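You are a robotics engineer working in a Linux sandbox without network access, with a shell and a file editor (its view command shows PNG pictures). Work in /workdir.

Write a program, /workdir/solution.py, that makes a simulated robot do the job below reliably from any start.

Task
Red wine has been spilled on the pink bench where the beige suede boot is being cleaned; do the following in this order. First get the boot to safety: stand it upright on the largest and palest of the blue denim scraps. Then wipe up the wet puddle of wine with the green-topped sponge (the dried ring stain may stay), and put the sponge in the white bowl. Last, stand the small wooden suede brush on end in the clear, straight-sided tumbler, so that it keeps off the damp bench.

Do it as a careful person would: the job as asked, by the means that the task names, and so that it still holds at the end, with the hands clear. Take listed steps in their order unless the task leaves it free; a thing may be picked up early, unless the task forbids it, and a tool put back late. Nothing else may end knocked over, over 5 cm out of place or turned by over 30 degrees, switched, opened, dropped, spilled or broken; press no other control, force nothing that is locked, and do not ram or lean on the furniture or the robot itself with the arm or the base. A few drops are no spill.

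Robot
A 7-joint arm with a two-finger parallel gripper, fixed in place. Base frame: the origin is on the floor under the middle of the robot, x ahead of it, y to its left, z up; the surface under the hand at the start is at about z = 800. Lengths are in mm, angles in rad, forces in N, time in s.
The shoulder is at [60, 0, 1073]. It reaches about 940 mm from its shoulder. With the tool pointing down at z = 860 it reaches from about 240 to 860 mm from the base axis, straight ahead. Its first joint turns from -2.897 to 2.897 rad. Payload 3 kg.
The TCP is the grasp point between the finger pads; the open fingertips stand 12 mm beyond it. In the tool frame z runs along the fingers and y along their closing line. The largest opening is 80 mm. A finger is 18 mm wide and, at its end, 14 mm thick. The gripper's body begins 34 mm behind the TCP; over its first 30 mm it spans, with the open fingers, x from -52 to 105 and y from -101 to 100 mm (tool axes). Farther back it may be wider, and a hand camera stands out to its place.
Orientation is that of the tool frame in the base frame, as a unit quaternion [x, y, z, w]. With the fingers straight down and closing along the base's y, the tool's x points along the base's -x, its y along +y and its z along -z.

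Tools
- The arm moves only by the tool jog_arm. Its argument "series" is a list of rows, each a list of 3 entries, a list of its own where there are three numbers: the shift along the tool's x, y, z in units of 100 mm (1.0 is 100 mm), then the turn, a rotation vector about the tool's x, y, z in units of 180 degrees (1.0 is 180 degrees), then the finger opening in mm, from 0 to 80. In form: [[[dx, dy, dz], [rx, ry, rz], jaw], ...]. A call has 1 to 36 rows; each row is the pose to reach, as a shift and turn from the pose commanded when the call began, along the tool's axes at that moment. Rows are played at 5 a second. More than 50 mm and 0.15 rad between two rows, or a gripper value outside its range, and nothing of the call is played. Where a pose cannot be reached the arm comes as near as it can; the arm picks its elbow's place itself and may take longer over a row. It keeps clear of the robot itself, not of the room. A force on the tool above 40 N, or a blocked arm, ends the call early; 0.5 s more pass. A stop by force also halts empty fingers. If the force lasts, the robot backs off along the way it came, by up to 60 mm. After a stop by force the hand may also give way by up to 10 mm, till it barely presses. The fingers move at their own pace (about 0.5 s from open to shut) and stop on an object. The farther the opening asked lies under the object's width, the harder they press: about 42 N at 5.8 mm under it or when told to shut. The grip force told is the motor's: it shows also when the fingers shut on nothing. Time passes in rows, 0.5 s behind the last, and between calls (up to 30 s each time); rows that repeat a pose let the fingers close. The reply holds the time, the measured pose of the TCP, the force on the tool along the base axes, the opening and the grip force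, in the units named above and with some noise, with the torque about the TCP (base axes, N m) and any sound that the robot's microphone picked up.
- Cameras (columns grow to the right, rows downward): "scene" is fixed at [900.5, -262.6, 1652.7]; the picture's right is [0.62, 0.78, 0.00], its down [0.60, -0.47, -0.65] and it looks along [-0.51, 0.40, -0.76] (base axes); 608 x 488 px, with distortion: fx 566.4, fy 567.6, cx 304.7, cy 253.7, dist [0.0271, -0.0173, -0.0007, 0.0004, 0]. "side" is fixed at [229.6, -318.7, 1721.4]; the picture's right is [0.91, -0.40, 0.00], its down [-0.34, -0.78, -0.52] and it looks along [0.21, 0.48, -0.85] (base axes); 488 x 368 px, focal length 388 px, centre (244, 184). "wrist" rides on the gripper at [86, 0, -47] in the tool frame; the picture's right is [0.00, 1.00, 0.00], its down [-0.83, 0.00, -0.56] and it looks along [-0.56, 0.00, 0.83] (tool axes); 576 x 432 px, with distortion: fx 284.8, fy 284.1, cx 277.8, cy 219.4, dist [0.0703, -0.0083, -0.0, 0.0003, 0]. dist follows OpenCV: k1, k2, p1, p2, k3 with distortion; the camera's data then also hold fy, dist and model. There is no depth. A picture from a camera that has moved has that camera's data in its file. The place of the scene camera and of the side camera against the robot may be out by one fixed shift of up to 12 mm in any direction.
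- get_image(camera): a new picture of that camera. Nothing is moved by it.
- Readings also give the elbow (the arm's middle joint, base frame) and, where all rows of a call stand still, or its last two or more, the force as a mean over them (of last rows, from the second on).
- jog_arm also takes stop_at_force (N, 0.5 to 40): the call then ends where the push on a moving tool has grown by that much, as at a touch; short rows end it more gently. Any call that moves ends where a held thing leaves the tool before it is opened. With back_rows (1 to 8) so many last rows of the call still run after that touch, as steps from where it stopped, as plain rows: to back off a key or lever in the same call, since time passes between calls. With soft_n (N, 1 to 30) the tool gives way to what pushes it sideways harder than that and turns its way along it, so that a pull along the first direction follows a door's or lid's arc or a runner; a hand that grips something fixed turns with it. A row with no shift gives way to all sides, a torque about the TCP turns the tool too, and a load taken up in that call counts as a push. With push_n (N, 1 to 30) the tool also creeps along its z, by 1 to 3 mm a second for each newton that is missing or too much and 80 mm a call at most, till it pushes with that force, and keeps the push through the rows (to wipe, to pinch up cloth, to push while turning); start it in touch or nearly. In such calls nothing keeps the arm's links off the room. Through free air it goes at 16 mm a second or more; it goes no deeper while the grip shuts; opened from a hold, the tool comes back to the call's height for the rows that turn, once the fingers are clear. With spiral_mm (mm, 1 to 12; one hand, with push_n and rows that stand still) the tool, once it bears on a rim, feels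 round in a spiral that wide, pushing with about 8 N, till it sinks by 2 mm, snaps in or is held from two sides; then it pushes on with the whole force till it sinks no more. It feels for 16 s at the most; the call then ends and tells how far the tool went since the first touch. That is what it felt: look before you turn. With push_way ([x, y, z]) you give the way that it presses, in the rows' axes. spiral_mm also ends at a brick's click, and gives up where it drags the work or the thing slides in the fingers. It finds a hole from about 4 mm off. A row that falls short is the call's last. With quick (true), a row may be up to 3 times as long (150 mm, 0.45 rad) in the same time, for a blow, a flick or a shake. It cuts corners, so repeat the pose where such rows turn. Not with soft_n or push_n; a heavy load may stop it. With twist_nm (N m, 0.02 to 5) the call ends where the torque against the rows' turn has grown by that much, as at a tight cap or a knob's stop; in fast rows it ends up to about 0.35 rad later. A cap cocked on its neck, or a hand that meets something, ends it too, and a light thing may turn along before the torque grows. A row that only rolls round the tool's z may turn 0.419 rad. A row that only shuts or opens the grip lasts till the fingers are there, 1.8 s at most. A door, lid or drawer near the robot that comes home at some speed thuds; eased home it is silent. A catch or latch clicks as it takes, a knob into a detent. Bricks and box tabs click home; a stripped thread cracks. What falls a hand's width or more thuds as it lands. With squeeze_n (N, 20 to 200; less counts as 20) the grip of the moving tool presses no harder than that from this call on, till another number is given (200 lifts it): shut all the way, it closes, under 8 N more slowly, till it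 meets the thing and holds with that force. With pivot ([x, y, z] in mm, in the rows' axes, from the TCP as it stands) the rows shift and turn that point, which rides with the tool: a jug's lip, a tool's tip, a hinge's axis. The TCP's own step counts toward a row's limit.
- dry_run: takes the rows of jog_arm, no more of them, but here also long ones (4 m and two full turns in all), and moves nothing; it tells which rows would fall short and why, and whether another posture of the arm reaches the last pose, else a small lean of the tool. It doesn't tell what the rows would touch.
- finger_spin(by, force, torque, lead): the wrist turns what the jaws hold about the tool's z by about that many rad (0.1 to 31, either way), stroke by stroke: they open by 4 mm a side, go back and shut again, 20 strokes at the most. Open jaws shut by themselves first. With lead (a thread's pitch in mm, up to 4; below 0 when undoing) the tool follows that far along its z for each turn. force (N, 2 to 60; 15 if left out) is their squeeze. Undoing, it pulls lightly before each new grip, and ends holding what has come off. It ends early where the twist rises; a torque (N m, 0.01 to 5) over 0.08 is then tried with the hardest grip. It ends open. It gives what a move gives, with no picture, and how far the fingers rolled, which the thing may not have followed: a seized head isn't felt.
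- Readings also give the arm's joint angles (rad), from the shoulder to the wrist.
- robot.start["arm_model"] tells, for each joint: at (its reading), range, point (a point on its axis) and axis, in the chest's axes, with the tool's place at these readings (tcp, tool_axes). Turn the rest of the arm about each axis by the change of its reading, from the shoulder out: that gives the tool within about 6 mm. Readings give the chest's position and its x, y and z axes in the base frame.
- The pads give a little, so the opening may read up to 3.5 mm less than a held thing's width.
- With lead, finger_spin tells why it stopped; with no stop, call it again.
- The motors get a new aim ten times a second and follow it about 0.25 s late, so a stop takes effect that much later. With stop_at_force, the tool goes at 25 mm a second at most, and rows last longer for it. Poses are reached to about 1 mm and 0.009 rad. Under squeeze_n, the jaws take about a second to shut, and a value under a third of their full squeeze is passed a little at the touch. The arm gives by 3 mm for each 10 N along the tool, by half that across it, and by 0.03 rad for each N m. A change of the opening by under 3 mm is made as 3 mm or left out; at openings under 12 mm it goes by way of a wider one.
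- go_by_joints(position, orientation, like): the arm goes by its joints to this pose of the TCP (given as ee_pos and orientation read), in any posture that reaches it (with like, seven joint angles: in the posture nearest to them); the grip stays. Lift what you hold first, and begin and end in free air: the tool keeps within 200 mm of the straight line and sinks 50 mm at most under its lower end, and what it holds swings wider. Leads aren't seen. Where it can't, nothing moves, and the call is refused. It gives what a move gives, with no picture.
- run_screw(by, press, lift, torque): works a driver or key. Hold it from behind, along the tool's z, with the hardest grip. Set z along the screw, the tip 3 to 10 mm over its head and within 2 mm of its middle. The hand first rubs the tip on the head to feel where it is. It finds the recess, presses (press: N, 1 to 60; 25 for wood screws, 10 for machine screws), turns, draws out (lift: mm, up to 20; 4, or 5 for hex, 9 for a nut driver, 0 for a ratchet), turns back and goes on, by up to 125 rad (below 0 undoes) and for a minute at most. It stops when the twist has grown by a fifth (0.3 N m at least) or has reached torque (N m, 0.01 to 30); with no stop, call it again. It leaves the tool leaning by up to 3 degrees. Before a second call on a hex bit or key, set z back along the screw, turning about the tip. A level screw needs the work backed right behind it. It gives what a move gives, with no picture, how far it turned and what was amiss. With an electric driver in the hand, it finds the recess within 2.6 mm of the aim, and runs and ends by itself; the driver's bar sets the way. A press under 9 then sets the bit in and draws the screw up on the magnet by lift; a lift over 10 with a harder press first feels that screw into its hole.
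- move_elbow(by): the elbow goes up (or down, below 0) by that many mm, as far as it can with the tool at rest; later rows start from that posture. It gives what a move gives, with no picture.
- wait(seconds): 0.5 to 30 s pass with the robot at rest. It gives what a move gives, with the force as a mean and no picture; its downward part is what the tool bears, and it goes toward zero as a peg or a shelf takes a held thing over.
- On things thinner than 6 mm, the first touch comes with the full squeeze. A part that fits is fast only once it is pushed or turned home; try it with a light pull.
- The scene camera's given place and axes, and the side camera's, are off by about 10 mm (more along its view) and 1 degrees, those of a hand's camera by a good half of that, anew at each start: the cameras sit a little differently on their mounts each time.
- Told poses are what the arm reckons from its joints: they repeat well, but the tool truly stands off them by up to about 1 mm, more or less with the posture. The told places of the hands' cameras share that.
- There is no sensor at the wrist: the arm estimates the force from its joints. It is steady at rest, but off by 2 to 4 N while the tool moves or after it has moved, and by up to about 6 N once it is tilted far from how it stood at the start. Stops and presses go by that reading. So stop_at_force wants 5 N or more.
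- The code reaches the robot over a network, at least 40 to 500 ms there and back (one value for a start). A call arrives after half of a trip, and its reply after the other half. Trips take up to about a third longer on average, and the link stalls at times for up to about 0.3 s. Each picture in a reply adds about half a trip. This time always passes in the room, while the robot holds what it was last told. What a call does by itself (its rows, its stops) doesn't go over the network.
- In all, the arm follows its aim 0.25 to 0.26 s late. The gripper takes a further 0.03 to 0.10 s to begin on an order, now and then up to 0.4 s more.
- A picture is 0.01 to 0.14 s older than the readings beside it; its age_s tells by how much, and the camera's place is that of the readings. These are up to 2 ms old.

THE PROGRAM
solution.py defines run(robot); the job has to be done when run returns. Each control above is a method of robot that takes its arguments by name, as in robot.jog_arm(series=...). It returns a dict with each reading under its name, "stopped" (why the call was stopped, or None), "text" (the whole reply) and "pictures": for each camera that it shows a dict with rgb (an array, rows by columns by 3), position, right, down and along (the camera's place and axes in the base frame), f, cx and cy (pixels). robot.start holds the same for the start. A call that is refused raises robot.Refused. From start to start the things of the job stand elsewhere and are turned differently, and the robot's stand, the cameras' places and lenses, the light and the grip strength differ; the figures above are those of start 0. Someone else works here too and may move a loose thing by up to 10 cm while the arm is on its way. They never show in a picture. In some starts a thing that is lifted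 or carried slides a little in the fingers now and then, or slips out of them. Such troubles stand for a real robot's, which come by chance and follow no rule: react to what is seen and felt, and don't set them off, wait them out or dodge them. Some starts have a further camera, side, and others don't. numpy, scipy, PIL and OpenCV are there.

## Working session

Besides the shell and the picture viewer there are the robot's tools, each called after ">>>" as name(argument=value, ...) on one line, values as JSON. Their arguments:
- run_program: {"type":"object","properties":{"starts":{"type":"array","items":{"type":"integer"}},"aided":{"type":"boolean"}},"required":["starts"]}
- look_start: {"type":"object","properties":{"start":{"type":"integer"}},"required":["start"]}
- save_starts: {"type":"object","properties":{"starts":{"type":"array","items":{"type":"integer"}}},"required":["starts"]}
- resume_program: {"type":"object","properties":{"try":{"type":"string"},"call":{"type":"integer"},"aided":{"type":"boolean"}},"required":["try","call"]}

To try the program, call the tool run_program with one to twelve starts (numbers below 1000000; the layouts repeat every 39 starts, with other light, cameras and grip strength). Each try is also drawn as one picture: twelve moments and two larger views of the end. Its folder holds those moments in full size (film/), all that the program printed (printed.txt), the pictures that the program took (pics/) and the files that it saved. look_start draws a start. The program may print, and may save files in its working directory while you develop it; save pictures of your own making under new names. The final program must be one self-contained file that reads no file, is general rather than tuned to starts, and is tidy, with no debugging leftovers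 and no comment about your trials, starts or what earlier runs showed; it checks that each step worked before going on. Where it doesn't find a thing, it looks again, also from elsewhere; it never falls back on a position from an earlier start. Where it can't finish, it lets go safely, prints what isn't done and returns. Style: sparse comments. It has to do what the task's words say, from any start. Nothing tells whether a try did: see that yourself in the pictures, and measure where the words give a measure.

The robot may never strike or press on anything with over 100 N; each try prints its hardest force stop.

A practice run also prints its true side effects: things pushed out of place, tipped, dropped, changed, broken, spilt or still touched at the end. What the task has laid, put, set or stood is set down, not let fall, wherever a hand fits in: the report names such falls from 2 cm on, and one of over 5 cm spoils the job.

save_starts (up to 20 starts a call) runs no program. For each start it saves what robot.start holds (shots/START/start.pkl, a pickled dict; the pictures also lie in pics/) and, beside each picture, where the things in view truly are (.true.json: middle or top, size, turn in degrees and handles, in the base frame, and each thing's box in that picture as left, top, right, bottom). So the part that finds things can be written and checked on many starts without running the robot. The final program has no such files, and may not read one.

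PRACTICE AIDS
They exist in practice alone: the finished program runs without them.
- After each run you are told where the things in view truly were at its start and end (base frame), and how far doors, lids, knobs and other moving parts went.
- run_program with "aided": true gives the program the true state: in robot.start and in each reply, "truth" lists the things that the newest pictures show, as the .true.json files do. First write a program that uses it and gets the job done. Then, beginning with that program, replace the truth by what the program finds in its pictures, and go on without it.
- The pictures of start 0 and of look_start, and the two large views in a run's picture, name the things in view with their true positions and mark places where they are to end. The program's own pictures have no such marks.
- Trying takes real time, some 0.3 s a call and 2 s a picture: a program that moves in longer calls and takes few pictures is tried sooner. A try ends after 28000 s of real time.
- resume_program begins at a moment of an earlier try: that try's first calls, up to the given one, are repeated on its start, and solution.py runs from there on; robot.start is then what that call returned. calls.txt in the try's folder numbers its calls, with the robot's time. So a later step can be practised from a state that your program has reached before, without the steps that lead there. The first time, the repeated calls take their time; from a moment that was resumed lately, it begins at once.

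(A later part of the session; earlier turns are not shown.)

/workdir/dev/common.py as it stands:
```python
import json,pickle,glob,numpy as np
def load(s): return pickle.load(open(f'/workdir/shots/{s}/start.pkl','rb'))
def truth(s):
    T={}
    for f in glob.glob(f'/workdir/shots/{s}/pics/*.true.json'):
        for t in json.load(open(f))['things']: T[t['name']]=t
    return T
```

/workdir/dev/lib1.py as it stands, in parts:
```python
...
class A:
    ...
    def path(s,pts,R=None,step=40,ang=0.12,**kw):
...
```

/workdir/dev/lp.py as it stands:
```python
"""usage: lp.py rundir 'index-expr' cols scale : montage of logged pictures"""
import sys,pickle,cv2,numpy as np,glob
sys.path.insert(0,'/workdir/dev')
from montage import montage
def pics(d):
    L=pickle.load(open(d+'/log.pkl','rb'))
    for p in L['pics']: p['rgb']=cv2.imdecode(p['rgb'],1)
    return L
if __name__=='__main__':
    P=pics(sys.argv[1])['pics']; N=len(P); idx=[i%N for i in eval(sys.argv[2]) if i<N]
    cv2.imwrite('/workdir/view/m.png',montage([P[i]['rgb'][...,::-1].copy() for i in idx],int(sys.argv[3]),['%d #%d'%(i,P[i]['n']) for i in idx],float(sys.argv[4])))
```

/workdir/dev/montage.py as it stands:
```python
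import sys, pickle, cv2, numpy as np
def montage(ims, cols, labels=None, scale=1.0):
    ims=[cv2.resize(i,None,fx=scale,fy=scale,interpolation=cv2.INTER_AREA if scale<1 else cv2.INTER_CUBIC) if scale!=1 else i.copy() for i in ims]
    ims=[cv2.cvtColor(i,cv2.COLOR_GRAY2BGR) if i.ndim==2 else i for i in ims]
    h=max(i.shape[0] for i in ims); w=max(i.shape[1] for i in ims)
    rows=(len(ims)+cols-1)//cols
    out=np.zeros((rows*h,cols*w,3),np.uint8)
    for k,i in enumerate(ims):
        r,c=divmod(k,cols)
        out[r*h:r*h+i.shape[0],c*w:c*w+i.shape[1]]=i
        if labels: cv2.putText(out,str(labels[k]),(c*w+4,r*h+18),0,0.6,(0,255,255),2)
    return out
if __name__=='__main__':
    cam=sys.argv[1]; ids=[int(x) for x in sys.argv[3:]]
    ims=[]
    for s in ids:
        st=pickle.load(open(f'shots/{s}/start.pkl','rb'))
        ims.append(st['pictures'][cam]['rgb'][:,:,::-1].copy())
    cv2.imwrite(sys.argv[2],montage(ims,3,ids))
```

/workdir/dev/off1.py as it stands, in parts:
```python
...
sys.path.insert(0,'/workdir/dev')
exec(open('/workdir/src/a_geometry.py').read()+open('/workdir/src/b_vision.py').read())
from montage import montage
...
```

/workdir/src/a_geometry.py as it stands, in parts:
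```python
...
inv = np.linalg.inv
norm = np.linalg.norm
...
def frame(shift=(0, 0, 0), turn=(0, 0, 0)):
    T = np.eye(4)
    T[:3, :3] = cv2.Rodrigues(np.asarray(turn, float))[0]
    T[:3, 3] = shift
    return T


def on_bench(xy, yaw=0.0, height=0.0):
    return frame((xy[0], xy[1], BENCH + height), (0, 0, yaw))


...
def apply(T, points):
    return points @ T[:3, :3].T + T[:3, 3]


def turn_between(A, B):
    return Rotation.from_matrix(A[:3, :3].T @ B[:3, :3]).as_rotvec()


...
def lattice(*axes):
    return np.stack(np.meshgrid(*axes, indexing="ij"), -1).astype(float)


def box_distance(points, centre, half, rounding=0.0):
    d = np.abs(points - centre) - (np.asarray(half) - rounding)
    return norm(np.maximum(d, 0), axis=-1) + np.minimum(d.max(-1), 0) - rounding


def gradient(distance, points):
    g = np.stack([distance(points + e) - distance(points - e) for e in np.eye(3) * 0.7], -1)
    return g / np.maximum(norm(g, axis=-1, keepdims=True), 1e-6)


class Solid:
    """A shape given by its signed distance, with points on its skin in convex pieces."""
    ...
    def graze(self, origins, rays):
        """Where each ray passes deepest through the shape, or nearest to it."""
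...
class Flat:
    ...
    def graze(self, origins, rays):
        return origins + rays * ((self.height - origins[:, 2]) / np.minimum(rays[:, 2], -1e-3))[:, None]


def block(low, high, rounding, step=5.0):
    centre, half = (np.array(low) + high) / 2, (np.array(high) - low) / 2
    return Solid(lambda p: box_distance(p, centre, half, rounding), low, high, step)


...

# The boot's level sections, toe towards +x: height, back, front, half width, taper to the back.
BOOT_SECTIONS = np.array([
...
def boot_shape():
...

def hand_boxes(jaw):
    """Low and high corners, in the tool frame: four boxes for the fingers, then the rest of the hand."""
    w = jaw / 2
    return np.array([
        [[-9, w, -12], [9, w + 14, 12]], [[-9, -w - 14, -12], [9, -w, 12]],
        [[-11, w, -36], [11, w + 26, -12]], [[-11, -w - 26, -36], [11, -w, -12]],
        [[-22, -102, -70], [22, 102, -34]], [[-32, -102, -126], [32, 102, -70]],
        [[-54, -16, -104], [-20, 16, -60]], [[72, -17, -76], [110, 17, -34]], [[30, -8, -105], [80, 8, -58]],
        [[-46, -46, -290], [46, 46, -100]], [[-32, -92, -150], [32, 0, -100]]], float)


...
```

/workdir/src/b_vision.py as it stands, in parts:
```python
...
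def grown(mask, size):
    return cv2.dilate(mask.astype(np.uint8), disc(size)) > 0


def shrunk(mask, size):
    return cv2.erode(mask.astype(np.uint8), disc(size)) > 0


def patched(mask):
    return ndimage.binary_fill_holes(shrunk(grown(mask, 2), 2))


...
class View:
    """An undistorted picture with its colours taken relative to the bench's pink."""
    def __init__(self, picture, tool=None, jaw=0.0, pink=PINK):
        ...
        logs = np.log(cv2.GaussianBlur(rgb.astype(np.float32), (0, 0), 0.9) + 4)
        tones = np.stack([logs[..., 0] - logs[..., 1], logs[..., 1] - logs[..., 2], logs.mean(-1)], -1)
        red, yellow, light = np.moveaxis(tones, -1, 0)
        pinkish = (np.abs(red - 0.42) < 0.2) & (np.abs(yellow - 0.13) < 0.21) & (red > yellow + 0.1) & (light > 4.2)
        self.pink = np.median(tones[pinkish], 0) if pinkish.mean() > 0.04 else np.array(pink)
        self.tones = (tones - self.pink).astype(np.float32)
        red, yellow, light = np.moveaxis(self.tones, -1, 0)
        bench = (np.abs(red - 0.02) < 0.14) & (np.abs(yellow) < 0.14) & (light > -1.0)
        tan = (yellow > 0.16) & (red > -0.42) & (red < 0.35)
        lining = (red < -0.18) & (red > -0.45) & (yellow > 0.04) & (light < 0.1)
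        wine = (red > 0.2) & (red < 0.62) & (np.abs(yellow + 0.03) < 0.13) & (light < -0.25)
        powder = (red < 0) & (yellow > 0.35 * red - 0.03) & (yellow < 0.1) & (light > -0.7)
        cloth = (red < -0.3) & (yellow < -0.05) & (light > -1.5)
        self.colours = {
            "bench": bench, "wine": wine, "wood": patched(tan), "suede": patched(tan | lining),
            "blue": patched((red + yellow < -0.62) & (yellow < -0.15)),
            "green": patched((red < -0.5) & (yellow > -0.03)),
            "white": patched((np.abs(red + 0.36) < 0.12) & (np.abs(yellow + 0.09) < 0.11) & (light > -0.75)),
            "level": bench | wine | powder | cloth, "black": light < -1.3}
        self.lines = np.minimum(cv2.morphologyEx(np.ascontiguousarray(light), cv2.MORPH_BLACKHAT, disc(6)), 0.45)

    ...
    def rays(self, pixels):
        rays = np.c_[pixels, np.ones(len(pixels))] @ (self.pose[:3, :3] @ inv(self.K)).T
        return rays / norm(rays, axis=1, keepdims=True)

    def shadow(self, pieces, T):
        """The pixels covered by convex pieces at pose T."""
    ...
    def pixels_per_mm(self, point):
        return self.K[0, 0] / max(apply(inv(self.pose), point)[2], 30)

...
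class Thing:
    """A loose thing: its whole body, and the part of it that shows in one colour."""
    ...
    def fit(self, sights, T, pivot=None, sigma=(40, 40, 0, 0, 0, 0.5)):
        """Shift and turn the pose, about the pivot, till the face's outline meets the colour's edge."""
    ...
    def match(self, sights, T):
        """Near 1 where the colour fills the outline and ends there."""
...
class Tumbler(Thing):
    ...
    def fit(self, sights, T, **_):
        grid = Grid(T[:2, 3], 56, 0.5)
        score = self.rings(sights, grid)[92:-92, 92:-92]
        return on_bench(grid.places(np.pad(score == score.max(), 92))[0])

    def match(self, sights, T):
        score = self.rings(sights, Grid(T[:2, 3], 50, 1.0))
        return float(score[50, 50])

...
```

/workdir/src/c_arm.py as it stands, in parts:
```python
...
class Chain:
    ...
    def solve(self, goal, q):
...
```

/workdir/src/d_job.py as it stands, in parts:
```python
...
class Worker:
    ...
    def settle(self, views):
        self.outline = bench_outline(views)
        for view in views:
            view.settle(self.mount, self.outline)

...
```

```bash
cd /workdir && python3 dev/sum.py 010 | grep -v "File \|\^\^\|~~~\|Traceback"; wc -l solution.py
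```

```text
== 010_start1 layout 1 
   28.5 spot boot True <682.9 -117.7 800.0 -0.0 -0.0 -116.1> err [  7.9 -12.7] yaw -3 m 0.72
   28.5 watch boot 22.67
   29.9 watch boot 24.17
   31.2 spot boot True <682.2 -108.8 800.0 -0.0 -0.0 -116.1> err [ 7.2 -3.8] yaw -3 m 0.69
   31.2 watch boot 17.30
   32.4 watch boot 14.37
   33.8 spot boot True <683.2 -116.0 800.0 -0.0 -0.0 -116.3> err [  8.2 -11. ] yaw -3 m 0.70
   33.8 watch boot 19.72
   35.2 watch boot 24.56
   37.8 spot boot True <685.0 -113.9 800.0 -0.0 -0.0 -117.4> err [10.  -8.9] yaw -4 m 0.69
   37.8 watch boot 18.77
   try: _run(_Spy(robot))
   self.take(boot, [(4 * abs(tilt), wall @ hand((0, 0, 0), side, tilt))
   for side in (np.pi / 2, -np.pi / 2) for tilt in (0, 0.25, -0.25)], 52, 115, 0)
   raise Trouble(f"the {thing.name} could not be reached")
   <run_path>.Trouble: the boot could not be reached
== 010_start2 layout 2  137.1 
   26.6 watch boot 17.56
   56.9 spot sponge True <95.4 476.5 800.0 0.0 0.0 97.9> err [ 0.4 -7.5] yaw  m 1.00
== 010_start3 layout 3  164.8 
   26.5 watch boot 14.65
   31.1 spot boot True <678.9 -65.7 800.0 -0.0 -0.0 -111.5> err [ 8.9 -2.7] yaw -3 m 0.89
   31.1 watch boot 17.28
   33.7 watch boot 20.14
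   36.3 spot boot True <678.1 -67.3 800.0 -0.0 -0.0 -111.0> err [ 8.1 -4.3] yaw -3 m 0.70
   36.3 watch boot 18.84
   37.8 watch boot 18.60
   43.7 spot boot True <677.4 -65.9 800.0 -0.0 -0.0 -110.2> err [ 7.4 -2.9] yaw -2 m 0.88
   43.7 watch boot 14.33
   46.2 watch boot 14.55
   86.1 carry cpu 4.8
   102.8 left 0 0.79
== 010_start4 layout 4  121.9 
   33.0 spot pale denim scrap False <690.0 304.7 800.0 0.0 0.0 7.1> err [-2.   1.7] yaw  m 0.00
   33.0 watch pale denim scrap inf
   38.3 spot pale denim scrap False <690.0 304.7 800.0 0.0 0.0 7.1> err [-2.   1.7] yaw  m 0.00
   38.3 watch pale denim scrap inf
   81.4    choose 24 evals 6 cost 2.57 strain 7.30 <50.0 0.0 25.0 -0.0 -151.4 -0.0> 0
== 010_start5 layout 5  147.8 
   39.7 spot pale denim scrap False <733.0 -2.0 800.0 0.0 0.0 90.0> err [  -9. -305.] yaw  m 0.00
   39.7 watch pale denim scrap inf
   46.3 spot pale denim scrap False <733.0 -2.0 800.0 0.0 0.0 90.0> err [  -9. -305.] yaw  m 0.00
   46.3 watch pale denim scrap inf
   61.7    choose 1440 evals 61 cost 4.25 strain 0.82 0 0 True
   104.6    choose 24 evals 18 cost 1.80 strain 2.81 <50.0 0.0 25.0 -0.0 -151.4 -0.0> 0
== 010_start6 layout 6  129.1 
   34.2 spot pale denim scrap False <381.1 668.7 800.0 0.0 0.0 51.1> err [0.1 0.7] yaw  m 0.00
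   34.2 watch pale denim scrap inf
   39.4 spot pale denim scrap False <381.1 668.7 800.0 0.0 0.0 51.1> err [0.1 0.7] yaw  m 0.00
   39.4 watch pale denim scrap inf
   51.1    choose 1440 evals 5 cost 6.26 strain 0.45 0 0 False
== 010_start7 layout 7 
   67.5   #48 jog 25 push_n=7 [277 426 815] h149 t1 F [-1.7, 1.6, 2.2] w 33.40 9.90 stopped in row 14: the force on the tool passed its limit at 43 N (the stops so far=1, the hardest at 43 N stopped in r
   try: _run(_Spy(robot))
   arm.follow(through(way[1:], 22), push_n=7, push_way=(-arm.pose[2, :3]).tolist())
   raise Trouble(stopped)
   <run_path>.Trouble: stopped in row 14: the force on the tool passed its limit at 43 N (the readings are from after the stop); the commanded pose is now the measured one
== 010_start8 layout 8 
   26.2 watch boot 14.77
   39.7 spot pale denim scrap False <557.0 293.1 800.0 0.0 0.0 178.5> err [-85.   -9.9] yaw  m 0.00
   39.7 watch pale denim scrap inf
   45.0 watch boot 175.64
   45.0 spot pale denim scrap False <557.0 293.1 800.0 0.0 0.0 178.5> err [-101.   -44.9] yaw  m 0.00
   45.0 watch pale denim scrap inf
   58.6    choose 1440 evals 59 cost 8.11 strain 2.99 70 0 False
   91.2 !! reach_over Trouble there is no clear way for the arm
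   try: _run(_Spy(robot))
   self.take(brush, [(5 * abs(slant - 0.72), frame(turn=(0, 0, end)) @ hand((50, 0, 25), 0, -slant))
   for end in (0, np.pi) for slant in (0.72, 0.6, 0.5, 0.82)], 62, 110, 0)
   grip = self.reach_over(thing, grips, jaw, hover)
   try: r = f(self, *a, **k)
   grip, swivel, way = choose(options, strain)
   t = time.process_time(); r = _choose(options, st)
   raise Trouble("there is no clear way for the arm")
   <run_path>.Trouble: there is no clear way for the arm
1161 solution.py
```

```bash
cd /workdir && cat > dev/off.py <<'E'
"""offline helpers: source without the dev section, logs as Views"""
import sys,pickle,glob,json,time
sys.path.insert(0,'/workdir/dev')
exec(''.join(open(f).read() for f in sorted(glob.glob('/workdir/src/[a-d]_*.py'))))
from montage import montage
from common import truth,load
from lp import pics
np.set_printoptions(precision=1,suppress=True,linewidth=200)
cv2.setNumThreads(1)
def trace(*a): pass
def tool(p):
    T=frame(p['ee'][0]); T[:3,:3]=p['ee'][1]; return T
class Fake:
    def __init__(s,n): s.start=load(n%39)
def runs(*pats): return sorted(sum([glob.glob('/workdir/runs/'+a+'*') for a in pats],[]),key=lambda d:(d.split('_')[0],int(d.split('start')[1])))
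def number(d): return int(d.split('start')[1])
def mk(L,i,outline=True):
    p=L['pics'][i]; v=View(p,tool(p),p['w'],L['pink']); v.settle(L['mount'],L['outline'] if outline else None); v.p=p
    v.bgr=cv2.undistort(np.ascontiguousarray(p['rgb'][...,::-1]),v.K,np.array(p['dist'],float)); v.T={t['name']:t for t in p['truth'] or []}
    return v
def overlay(v,*masks):
    im=v.bgr.copy()
    for m,c in zip(masks,[(0,255,0),(255,0,255),(255,255,0),(0,255,255)]): im[m&~shrunk(m,1)]=c
    return im
def show(ims,cols,scale=0.6,labels=None): cv2.imwrite('/workdir/view/m.png',montage(ims,cols,labels,scale))
E
python3 - <<'E'
exec(open('/workdir/dev/off.py').read())
ims=[];lab=[]
for d,idx in (('010_start5',[1,2,3,6]),('010_start8',[1,2,3,6]),('010_start4',[2,4,12,14]),('010_start6',[2,4,12,14])):
    L=pics('/workdir/runs/'+d)
    for i in idx:
        v=mk(L,i); ims.append(overlay(v,v.colours['blue'],v.seen)); lab.append(d[4:]+' %d'%i); print(lab[-1],v.pink*100)
show(ims,4,0.7,lab)
E
```

```text
start5 1 [ 44.7  19.  480.5]
start5 2 [ 44.7  19.6 476.7]
start5 3 [ 44.3  18.9 473.4]
start5 6 [ 44.   19.  487.8]
start8 1 [ 41.7  18.6 489.6]
start8 2 [ 41.9  19.2 485.2]
start8 3 [ 42.   21.1 465.9]
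start8 6 [ 42.2  20.  474.1]
start4 2 [ 42.1  17.3 487.4]
start4 4 [ 43.4  18.9 481.7]
start4 12 [ 45.2  21.5 463. ]
start4 14 [ 44.5  20.6 470.6]
start6 2 [ 41.5  16.5 494.3]
start6 4 [ 42.3  17.4 482.1]
start6 12 [ 44.1  19.4 472.9]
start6 14 [ 43.9  20.  471.2]
```

View /workdir/view/m.png

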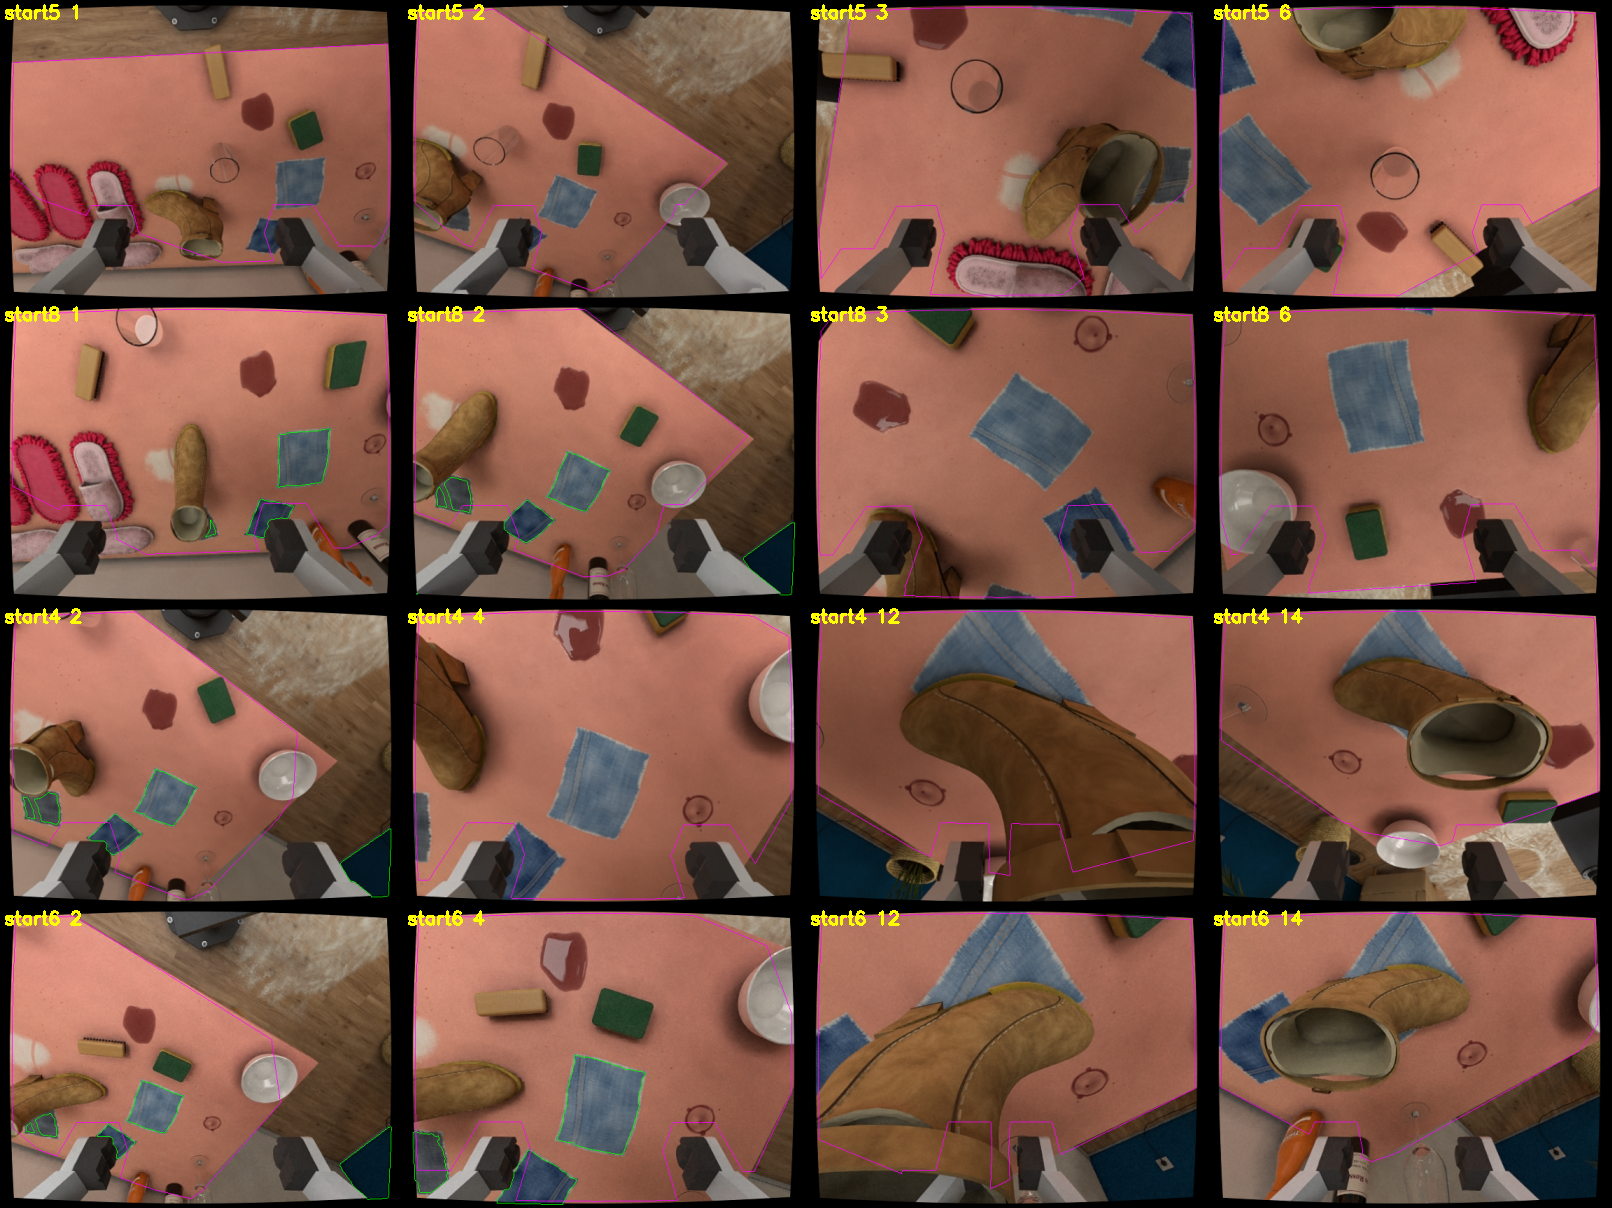

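```bash
cd /workdir && python3 - <<'E'
s=open('src/b_vision.py').read()
s=s.replace('''        self.colours = {
            "bench": bench, "wine": wine, "wood": patched(tan), "suede": patched(tan | lining),
            "blue": patched((red + yellow < -0.62) & (yellow < -0.15)),
            "green": patched((red < -0.5) & (yellow > -0.03)),
            "white": patched((np.abs(red + 0.36) < 0.12) & (np.abs(yellow + 0.09) < 0.11) & (light > -0.75)),
            "level": bench | wine | powder | cloth, "black": light < -1.3}
''','''        solid = {"wood": tan, "suede": tan | lining, "green": (red < -0.5) & (yellow > -0.03),
                 "blue": (red + yellow < -0.62) & (yellow < -0.15) & (light > -1.8),
                 "white": (np.abs(red + 0.36) < 0.12) & (np.abs(yellow + 0.09) < 0.11) & (light > -0.75)}
        self.colours = {name: patched(mask & self.framed) for name, mask in solid.items()}
        self.colours.update(bench=bench, wine=wine, level=bench | wine | powder | cloth)
''')
open('src/b_vision.py','w').write(s)
E
python3 - <<'E'
exec(open('/workdir/dev/off.py').read())
B=boot_shape()
ims=[];lab=[]
for d,idx in (('010_start1',[0,1,7,8]),('010_start3',[7,8,9,10]),('010_start4',[7,8,9,12]),('010_start8',[7,8,9,14])):
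    L=pics('/workdir/runs/'+d)
    for i in idx:
        v=mk(L,i); t=v.T['suede boot']; T=on_bench(t['centre'],np.radians(t['yaw']),t['centre'][2]-894)
        ims.append(overlay(v,v.colours['suede']&v.seen,v.shadow(B.pieces,T))); lab.append(d[4:]+' %d'%i)
show(ims,4,0.75,lab)
E
```

```text
(no output)
```

View /workdir/view/m.png

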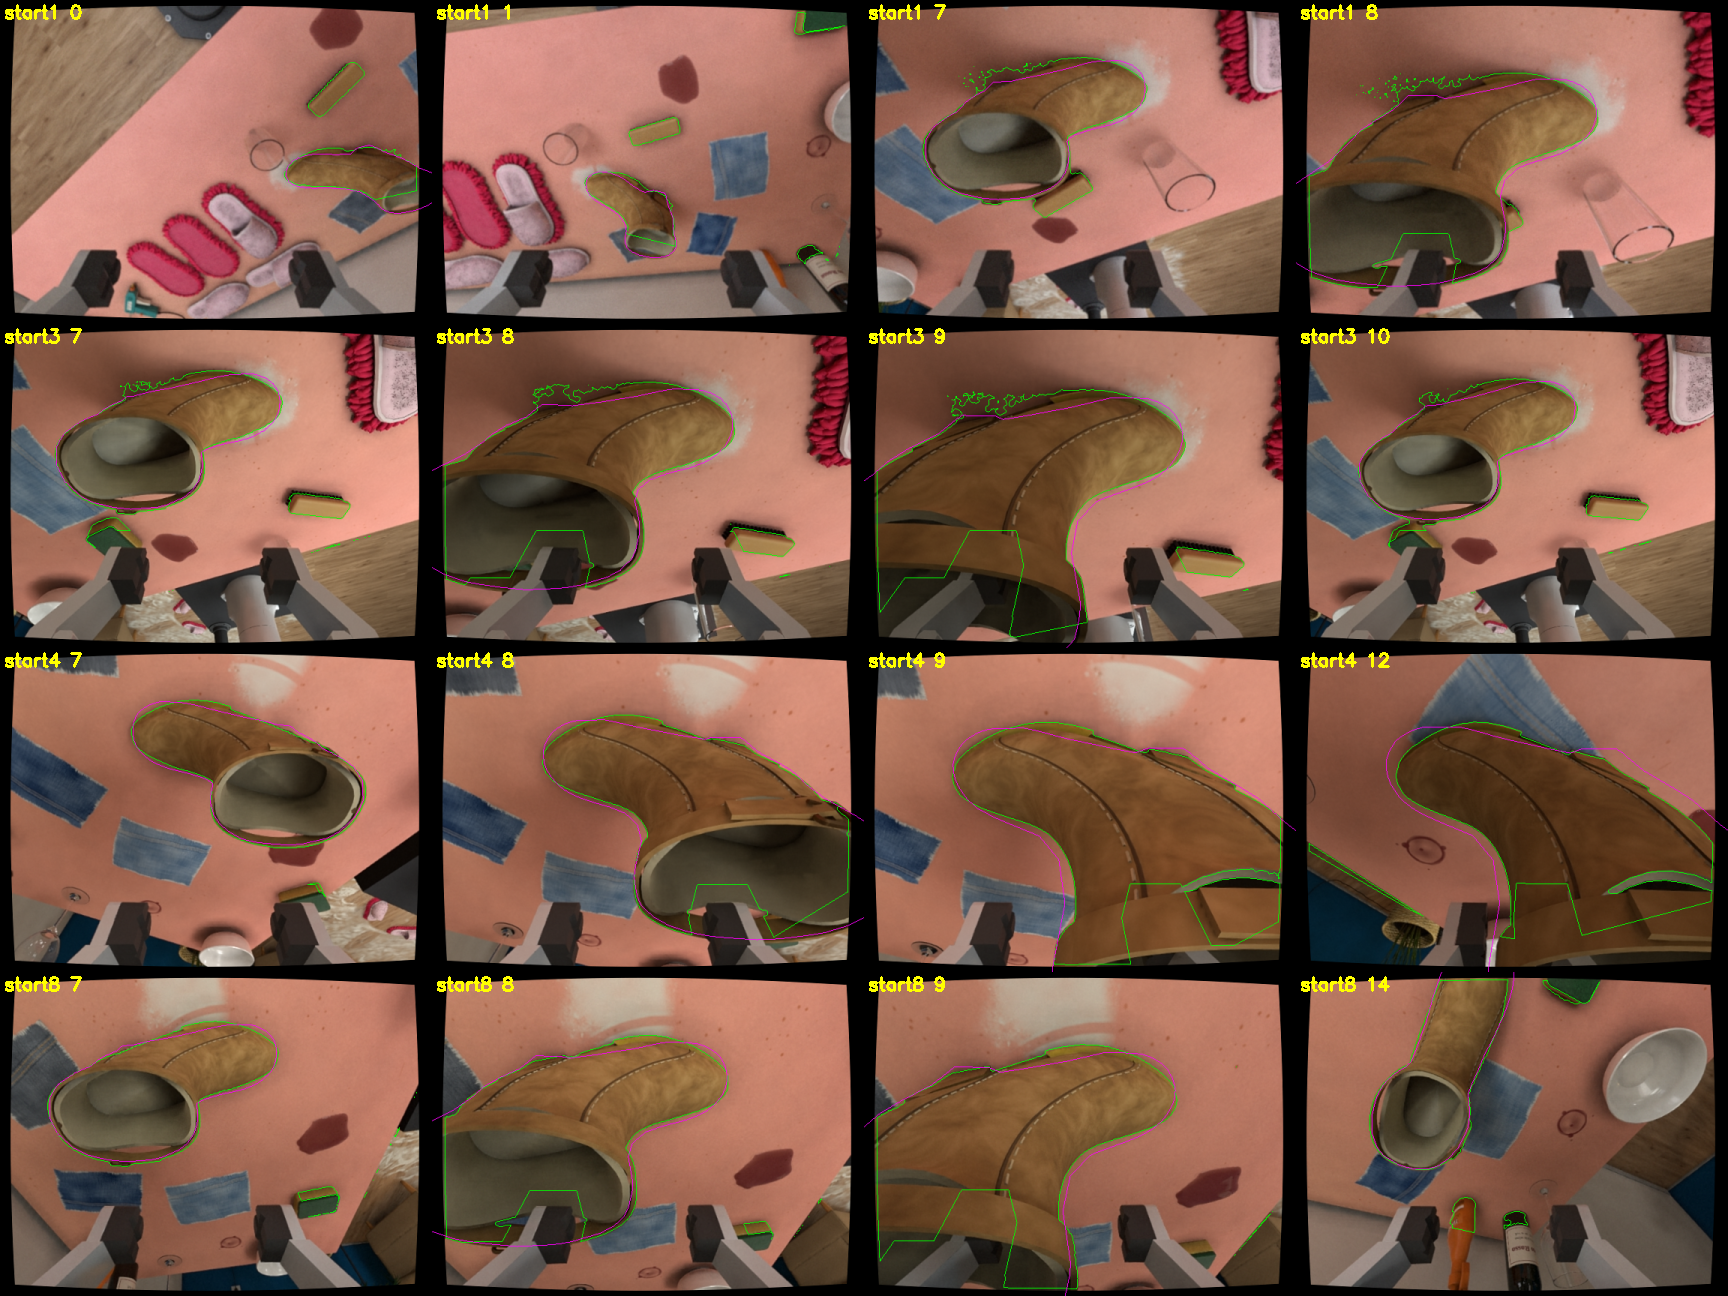

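```bash
cd /workdir && python3 - <<'E'
exec(open('/workdir/dev/off.py').read())
B=boot_shape()
H=np.zeros((4,200,200))
def add(k,t):
    H[k]+=np.histogram2d(t[:,1],t[:,0],bins=200,range=[[-0.8,1.2],[-1,1]])[0]
BR=block((-60, -20, 15), (60, 20, 33), 4)
for d in runs('009','010'):
    L=pics(d)
    for i,p in enumerate(L['pics']):
        T={t['name']:t for t in p['truth'] or []}
        if i<15 and 'suede boot' in T:
            v=mk(L,i); t=T['suede boot']; P=on_bench(t['centre'],np.radians(t['yaw']),t['centre'][2]-894); z=v.pixels_per_mm(P[:3,3]+[0,0,60])
            s=v.shadow(B.pieces,P); k=int(6*z)+1
            add(0,v.tones[shrunk(s,k)&v.seen]); add(1,v.tones[grown(s,int(40*z))&~grown(s,int(9*z)+1)&v.seen])
        if p['held']=='brush' and p['hold'] is not None:
            v=mk(L,i); s=v.shadow(BR.pieces,v.tool@p['hold']); add(2,v.tones[shrunk(s,15)&v.open][::5])
ims=[]
for k in range(3):
    im=cv2.applyColorMap((np.log1p(H[k])/np.log1p(H[k].max())*255).astype(np.uint8),cv2.COLORMAP_TURBO); im=cv2.resize(im,None,fx=2.8,fy=2.8,interpolation=0)
    for g in np.arange(-1,1.3,0.2):
        x=int((g+1)*280); y=int((g+0.8)*280); cv2.line(im,(x,0),(x,560),(90,90,90)); cv2.line(im,(0,y),(560,y),(90,90,90)); cv2.putText(im,'%.1f'%g,(x,555),0,0.4,(255,255,255)); cv2.putText(im,'%.1f'%g,(0,y),0,0.4,(255,255,255))
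    ims.append(im)
show(ims,3,1.0,['boot (x red, y yellow)','around','brush held'])
E
```

```text
(no output)
```

View /workdir/view/m.png

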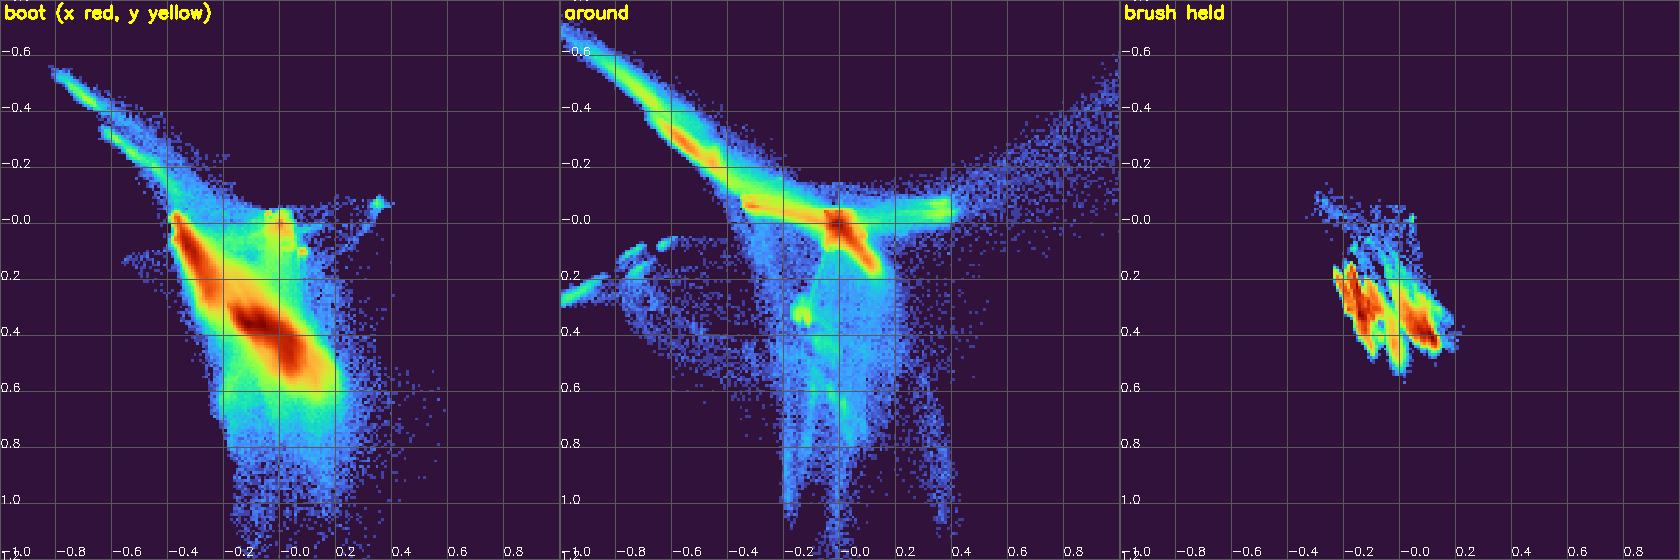

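```bash
cd /workdir && python3 - <<'E'
s=open('src/b_vision.py').read()
s=s.replace('''        tan = (yellow > 0.16) & (red > -0.42) & (red < 0.35)
        lining = (red < -0.18) & (red > -0.45) & (yellow > 0.04) & (light < 0.1)
''','')
s=s.replace('''        solid = {"wood": tan, "suede": tan | lining, "green": (red < -0.5) & (yellow > -0.03),
''','''        solid = {"tan": (yellow - 0.55 * red > 0.21) & (red > -0.45) & (red < 0.35),
                 "green": (red < -0.5) & (yellow > -0.03),
''')
open('src/b_vision.py','w').write(s)
s=open('src/d_job.py').read()
s=s.replace('"suede"','"tan"').replace('"wood"','"tan"')
open('src/d_job.py','w').write(s)
s=open('src/a_geometry.py').read()
a=s.index("# The boot's level sections"); b=s.index("def hand_boxes")
s=s[:a]+'''# The boot's level sections, toe towards +x: height, back, front, half width, taper, side shift, skew.
BOOT_SECTIONS = np.array([
    [0, 15, 112, 42, 0, 0, 0], [8, 0, 120, 46, 0, 0, 0], [16, -8, 118, 44, 0, 0, 0], [28, -20, 114, 44, 0, 0, 0], [42, -40, 102, 43, 0, 0, 0],
    [55, -108, 82, 38, 0.2, 0, 0], [70, -116, 52, 38, 0.1, 0, 0], [85, -119, 28, 37, 0.1, 0, 0], [100, -119, 14, 35, 0, 0, 0],
    [120, -116, 2, 34, 0, 0, 0], [150, -112, -5, 36, 0, 0, 0], [160, -111, -6, 39, 0, 0, 0],
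    [186, -113, -3, 41, 0, 0, 0]])
HEEL = np.array([-84.0, 0, 23, 22])


def boot_level(grid):
    x, y, z = np.moveaxis(grid, -1, 0)
    back, front, half, taper, side, skew = (np.interp(z, BOOT_SECTIONS[:, 0], column) for column in BOOT_SECTIONS.T[1:])
    along = np.clip((2 * x - back - front) / (front - back), -1.5, 1.5)
    across = (y - side - skew * along) / (half * (1 + taper * along))
    return (np.abs(along) ** 2.3 + np.abs(across) ** 2.3) ** (1 / 2.3) - 1


def boot_shape():
    corner, step = np.array([-160.0, -84.0, -39.0]), 2.0
    grid = lattice(np.arange(161), np.arange(85), np.arange(134)) * step + corner
    z = grid[..., 2]
    inside = boot_level(grid) < 0
    inside |= box_distance(grid, (*HEEL[:2], 20), (*HEEL[2:], 45), 10) < 0
    inside &= (z > 0) & (z < BOOT_SECTIONS[-1, 0])
    field = np.where(inside, 0.5 - ndimage.distance_transform_edt(inside),
                     ndimage.distance_transform_edt(~inside) - 0.5)
    field = ndimage.gaussian_filter(field * step, 0.8)

    def distance(p):
        index = (p - corner) / step
        within = np.clip(index, 0, np.array(field.shape) - 1)
        near = ndimage.map_coordinates(field, np.moveaxis(within, -1, 0), order=1)
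        return near + 0.8 * step * norm(index - within, axis=-1)
    return Solid(distance, (-122, -48, 0), (122, 48, 188), 8.0, 30.0)


'''+s[b:]
open('src/a_geometry.py','w').write(s)
E
cat > dev/fitboot.py <<'E'
exec(open('/workdir/dev/off.py').read())
B=boot_shape(); O=[];R=[];W=[];I=[]
for d in runs(*sys.argv[1:]):
    L=pics(d); n=0
    for i,p in enumerate(L['pics']):
        T={t['name']:t for t in p['truth'] or []}; t=T.get('suede boot')
        if not t or p['held']=='boot' or t['tilt']>0 or i>22 or n>16: continue
        v=mk(L,i); P=on_bench(t['centre'],np.radians(t['yaw']),t['centre'][2]-894); z=v.pixels_per_mm(P[:3,3]+[0,0,90])
        s=v.shadow(B.pieces,P); m=v.colours['tan']
        if (s&v.seen).sum()<2000: continue
        px=np.argwhere(m&~shrunk(m,1)&shrunk(v.seen,2)&grown(s,int(12*z)+2)&~shrunk(s,int(12*z)+2))[:,::-1]
        px=px[np.random.permutation(len(px))[:250]]; n+=1
        R.append(v.rays(px)@P[:3,:3]); O+=[apply(inv(P),v.pose[:3,3])]*len(px); W+=[1/(1+z**-2)]*len(px); I+=[0.5/z]*len(px)
O,R,W,I=np.array(O),np.vstack(R),np.array(W),np.array(I); print(len(O))
S0=BOOT_SECTIONS.copy(); H0=HEEL.copy(); sig=np.r_[np.tile([6,6,4,0.08,3,3],len(S0)),4,3,4,4]; x=np.zeros(len(sig))
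def setx(x):
    v=x*sig; BOOT_SECTIONS[:,1:]=S0[:,1:]+v[:-4].reshape(-1,6); HEEL[:]=H0+v[-4:]
def lev(p):
    f=boot_level(p); g=np.stack([boot_level(p+e)-boot_level(p-e) for e in np.eye(3)],-1)/2
    return f,np.maximum(norm(g,axis=1),1e-3)
D=np.zeros((len(S0)*6-6,len(sig)))
for k in range(len(D)): D[k,k]=1; D[k,k+6]=-1
for it,scale in enumerate([5,4,3,2.5,2,2,2,2]):
    setx(x); B=boot_shape(); P=B.graze(O,R); r=B.distance(P)+I
    P=P-gradient(B.distance,P)*B.distance(P)[:,None]
    f,g=lev(P); hd=lambda:box_distance(P,(*HEEL[:2],20),(*HEEL[2:],45),10); h=hd(); heel=h<f/g; nz=np.abs(gradient(B.distance,P)[:,2])
    cap=((P[:,2]>183)|(P[:,2]<3)); k=np.where(cap,np.sqrt(1-nz**2),1)
    J=np.zeros((len(P),len(x)))
    for j in range(len(x)):
        y=x.copy(); y[j]+=0.05; setx(y); J[:,j]=k*np.where(heel,hd()-h,(boot_level(P)-f)/g)/0.05
    w=0.05*W/(1+(r/scale)**2)**2
    print(it,'med |r|',np.median(np.abs(r)).round(2),'p80',np.percentile(np.abs(r),80).round(2))
    A=J.T*w@J+np.eye(len(x))+4*D.T@D
    x=x-0.8*np.linalg.solve(A,J.T*w@r+x+4*D.T@D@x)
setx(x); 
rows=['[%d, %d, %d, %d, %.2g, %d, %d]'%(*np.round(r[:4]),round(r[4],2),*np.round(r[5:])) for r in BOOT_SECTIONS]
print(', '.join(rows).replace('-0,','0,').replace('-0]','0]')); print(HEEL)
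E
python3 dev/fitboot.py 009 010
```

```text
29922
0 med |r| 2.33 p80 5.37
1 med |r| 1.37 p80 2.9
2 med |r| 0.92 p80 2.03
3 med |r| 0.78 p80 1.73
4 med |r| 0.73 p80 1.62
5 med |r| 0.72 p80 1.59
6 med |r| 0.71 p80 1.57
7 med |r| 0.71 p80 1.55
[0, -1, 112, 45, -0.27, 1, 0], [8, -19, 123, 45, -0.32, 0, 0], [16, -26, 122, 45, -0.34, 1, 0], [28, -37, 118, 45, -0.34, 0, -1], [42, -53, 103, 42, -0.29, 0, 0], [55, -114, 77, 34, 0.05, 1, 0], [70, -116, 45, 36, 0.07, 0, 0], [85, -117, 22, 37, 0.14, 0, 0], [100, -118, 11, 34, 0.06, 0, 0], [120, -117, -1, 34, 0.05, 0, 0], [150, -110, -8, 35, 0.04, 0, 0], [160, -108, -6, 38, 0.03, 0, 1], [186, -114, 0, 44, 0, -1, 0]
[-84.4   0.4  23.   18.3]
```

```bash
cd /workdir && cp src/a_geometry.py dev/a_geometry_fit.py && python3 - <<'E'
s=open('src/a_geometry.py').read()
a=s.index("# The boot's level sections"); b=s.index("    field = np.where(inside")
s=s[:a]+'''# The boot's level sections, toe towards +x: height, back, front, half width, widening towards the toe.
BOOT_SECTIONS = np.array([
    [0, 0, 112, 44, -0.27], [8, -19, 122, 44, -0.32], [16, -26, 122, 44, -0.34], [28, -37, 118, 44, -0.34],
    [42, -53, 103, 42, -0.29], [55, -114, 77, 34, 0.05], [70, -116, 45, 36, 0.07], [85, -117, 22, 37, 0.14],
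    [100, -118, 11, 34, 0.06], [120, -117, -1, 34, 0.05], [150, -110, -8, 35, 0.04], [160, -108, -6, 38, 0.03],
    [186, -114, 0, 44, 0]])


def boot_shape():
    corner, step = np.array([-160.0, -84.0, -39.0]), 2.0
    grid = lattice(np.arange(161), np.arange(85), np.arange(134)) * step + corner
    x, y, z = np.moveaxis(grid, -1, 0)
    back, front, half, taper = (np.interp(z, BOOT_SECTIONS[:, 0], column) for column in BOOT_SECTIONS.T[1:])
    along = np.clip((2 * x - back - front) / (front - back), -1.5, 1.5)
    inside = np.abs(along) ** 2.3 + np.abs(y / (half * (1 + taper * along))) ** 2.3 < 1
    inside |= box_distance(grid, (-84, 0, 20), (23, 19, 45), 10) < 0
    inside &= (z > 0) & (z < BOOT_SECTIONS[-1, 0])
'''+s[b:]
open('src/a_geometry.py','w').write(s)
E
python3 - <<'E'
exec(open('/workdir/dev/off.py').read())
boot=Thing("boot", "tan", boot_shape(), yaws=24, sweep=2 * np.pi, good=0.6)
for d in runs('009','010'):
    L=pics(d); out=[]
    for i in range(7,13):
        p=L['pics'][i]; v=mk(L,i); t=v.T.get('suede boot')
        if not t: continue
        P=on_bench(t['centre'],np.radians(t['yaw']),t['centre'][2]-894); S=[(v,v.seen)]
        if p['held']:
            T=boot.fit(S,P,pivot=v.tool,sigma=(8,4,8,0.05,0.15,0.05)); E=inv(P)@T; out.append('H%s%s t%d %.2f'%(np.round(apply(E,np.array([0,0,94.]))-[0,0,94]),np.round(np.degrees(turn_between(P,T))),t['tilt'],boot.match(S,T)))
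        else:
            T=boot.fit(S,P@frame((5,-5,0),(0,0,0.05))); E=inv(P)@T; out.append('%s %.0f %.2f'%(np.round(E[:2,3]),np.degrees(turn_between(P,T)[2]),boot.match(S,T)))
    print(d[-7:],' | '.join(out).replace('.]',']').replace('. ',' '))
E
grep -v pic runs/010_start7/trace.txt | sed 's/ q \[.*\]//' | cut -c1-250 | sed -n '/hold sponge/,/!!\|Trace/p' | head -20
```

```text
_start0 [-1  1] 1 1.00 | [0 1] 0 1.00 | [0 1] 0 1.00 | H[-1 -7 -5][3 2 2] t0 0.99 | H[-1 -7 -6][4 2 2] t0 0.99 | H[ 0 -7 -7][2 1 3] t0 0.99
_start1 [-1  0] 0 0.92 | [0 1] -0 0.95 | [-1  0] 0 0.93 | [-1  0] 0 0.90 | [-1  0] 0 0.92 | [-0  1] -0 0.95
_start2 [ 1 -1] 1 1.00 | [ 1 -1] 1 1.00 | [ 0 -1] 1 0.99 | [ 0 -0] 1 1.00 | H[-0 -9 -7][4 1 1] t0 0.99 | H[-0 -9 -6][4 2 1] t0 0.99
_start3 [-0  0] 1 1.00 | [1 0] 0 1.00 | [0 0] 0 1.00 | [-0  0] 1 0.97 | [-0 -0] 1 1.00 | [0 0] 0 1.00
_start4 [-2  1] -0 1.00 | [-1  1] -0 1.00 | [-2  1] -0 1.00 | H[-2  6 -4][-2  1 -2] t0 0.99 | H[-3  7 -2][-3  1 -2] t0 0.99 | H[-4  8 -3][-2  1 -2] t0 0.99
_start5 [ 1 -0] 0 1.00 | [1 1] -0 0.99 | [1 1] -0 1.00 | H[ 1 -6 -6][3 1 2] t0 1.00 | H[ 1 -7 -6][3 2 1] t1 0.99 | H[ 1 -7 -6][3 1 1] t1 0.99
_start6 [-1  1] 1 1.00 | [-0  2] 1 1.00 | [0 2] 0 1.00 | H[-1 -5 -5][3 2 2] t0 0.99 | H[ 0 -6 -6][3 1 2] t0 0.99 | H[-0 -6 -6][3 1 2] t0 0.99
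_start7 [1 1] -1 1.00 | [1 0] -0 0.99 | [-0  0] -1 1.00 | H[-0  8 -6][-3  1 -1] t0 0.98 | H[-1  7 -5][-2  1 -2] t0 0.99 | H[-1  8 -6][-2  2 -2] t0 0.99
_start8 [-0 -0] 1 1.00 | [0 1] -0 1.00 | [1 0] -0 1.00 | H[-1 -5 -5][2 0 2] t0 1.00 | H[ 12  -3 -12][ 10  -2 -14] t26 0.57 | H[ 13  -6 -17][ 12  -4 -15] t26 0.52
  51.7 hold sponge <6.1 1.1 0.1 0.1 -0.8 -0.9> 0.97 0.66
  51.7    choose 1440 evals 1 cost 0.02 strain 0.02 0 0 False cpu 0.0
  55.0   #44 jog 8 [319 466 844] h150 t0 F [-0.7, 1.2, -0.7] w 33.40 9.90 
  55.0       ~truth sponge [154.0, 568.0, 840.0] -> [317.0, 467.0, 837.0] yaw None tilt None
  55.0 hold sponge <5.3 1.2 0.1 0.1 -0.7 -1.4> 0.97 0.73
  55.0 carry cpu 0.9
  56.3   #46 jog 3 [319 466 822] h149 t0 F [-0.1, 1.7, 3.3] w 33.40 9.50 
  56.3       ~truth sponge [317.0, 467.0, 837.0] -> [317.0, 467.0, 817.0] yaw None tilt None
  64.1   #47 jog 36 push_n=7 [258 392 815] h149 t0 F [2.2, 6.8, 7.0] w 33.80 10.90 
  64.1       ~truth sponge [317.0, 467.0, 817.0] -> [256.0, 394.0, 816.0] yaw None tilt None
  67.5   #48 jog 25 push_n=7 [277 426 815] h149 t1 F [-1.7, 1.6, 2.2] w 33.40 9.90 stopped in row 14: the force on the tool passed its limit at 43 N (the stops so far=1, the hardest at 43 N stopped in row 14=the force on the tool passed its limit at 
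  67.5       ~truth sponge [256.0, 394.0, 816.0] -> [274.0, 427.0, 816.0] yaw None tilt None
  67.5 Traceback (most recent call last):
```

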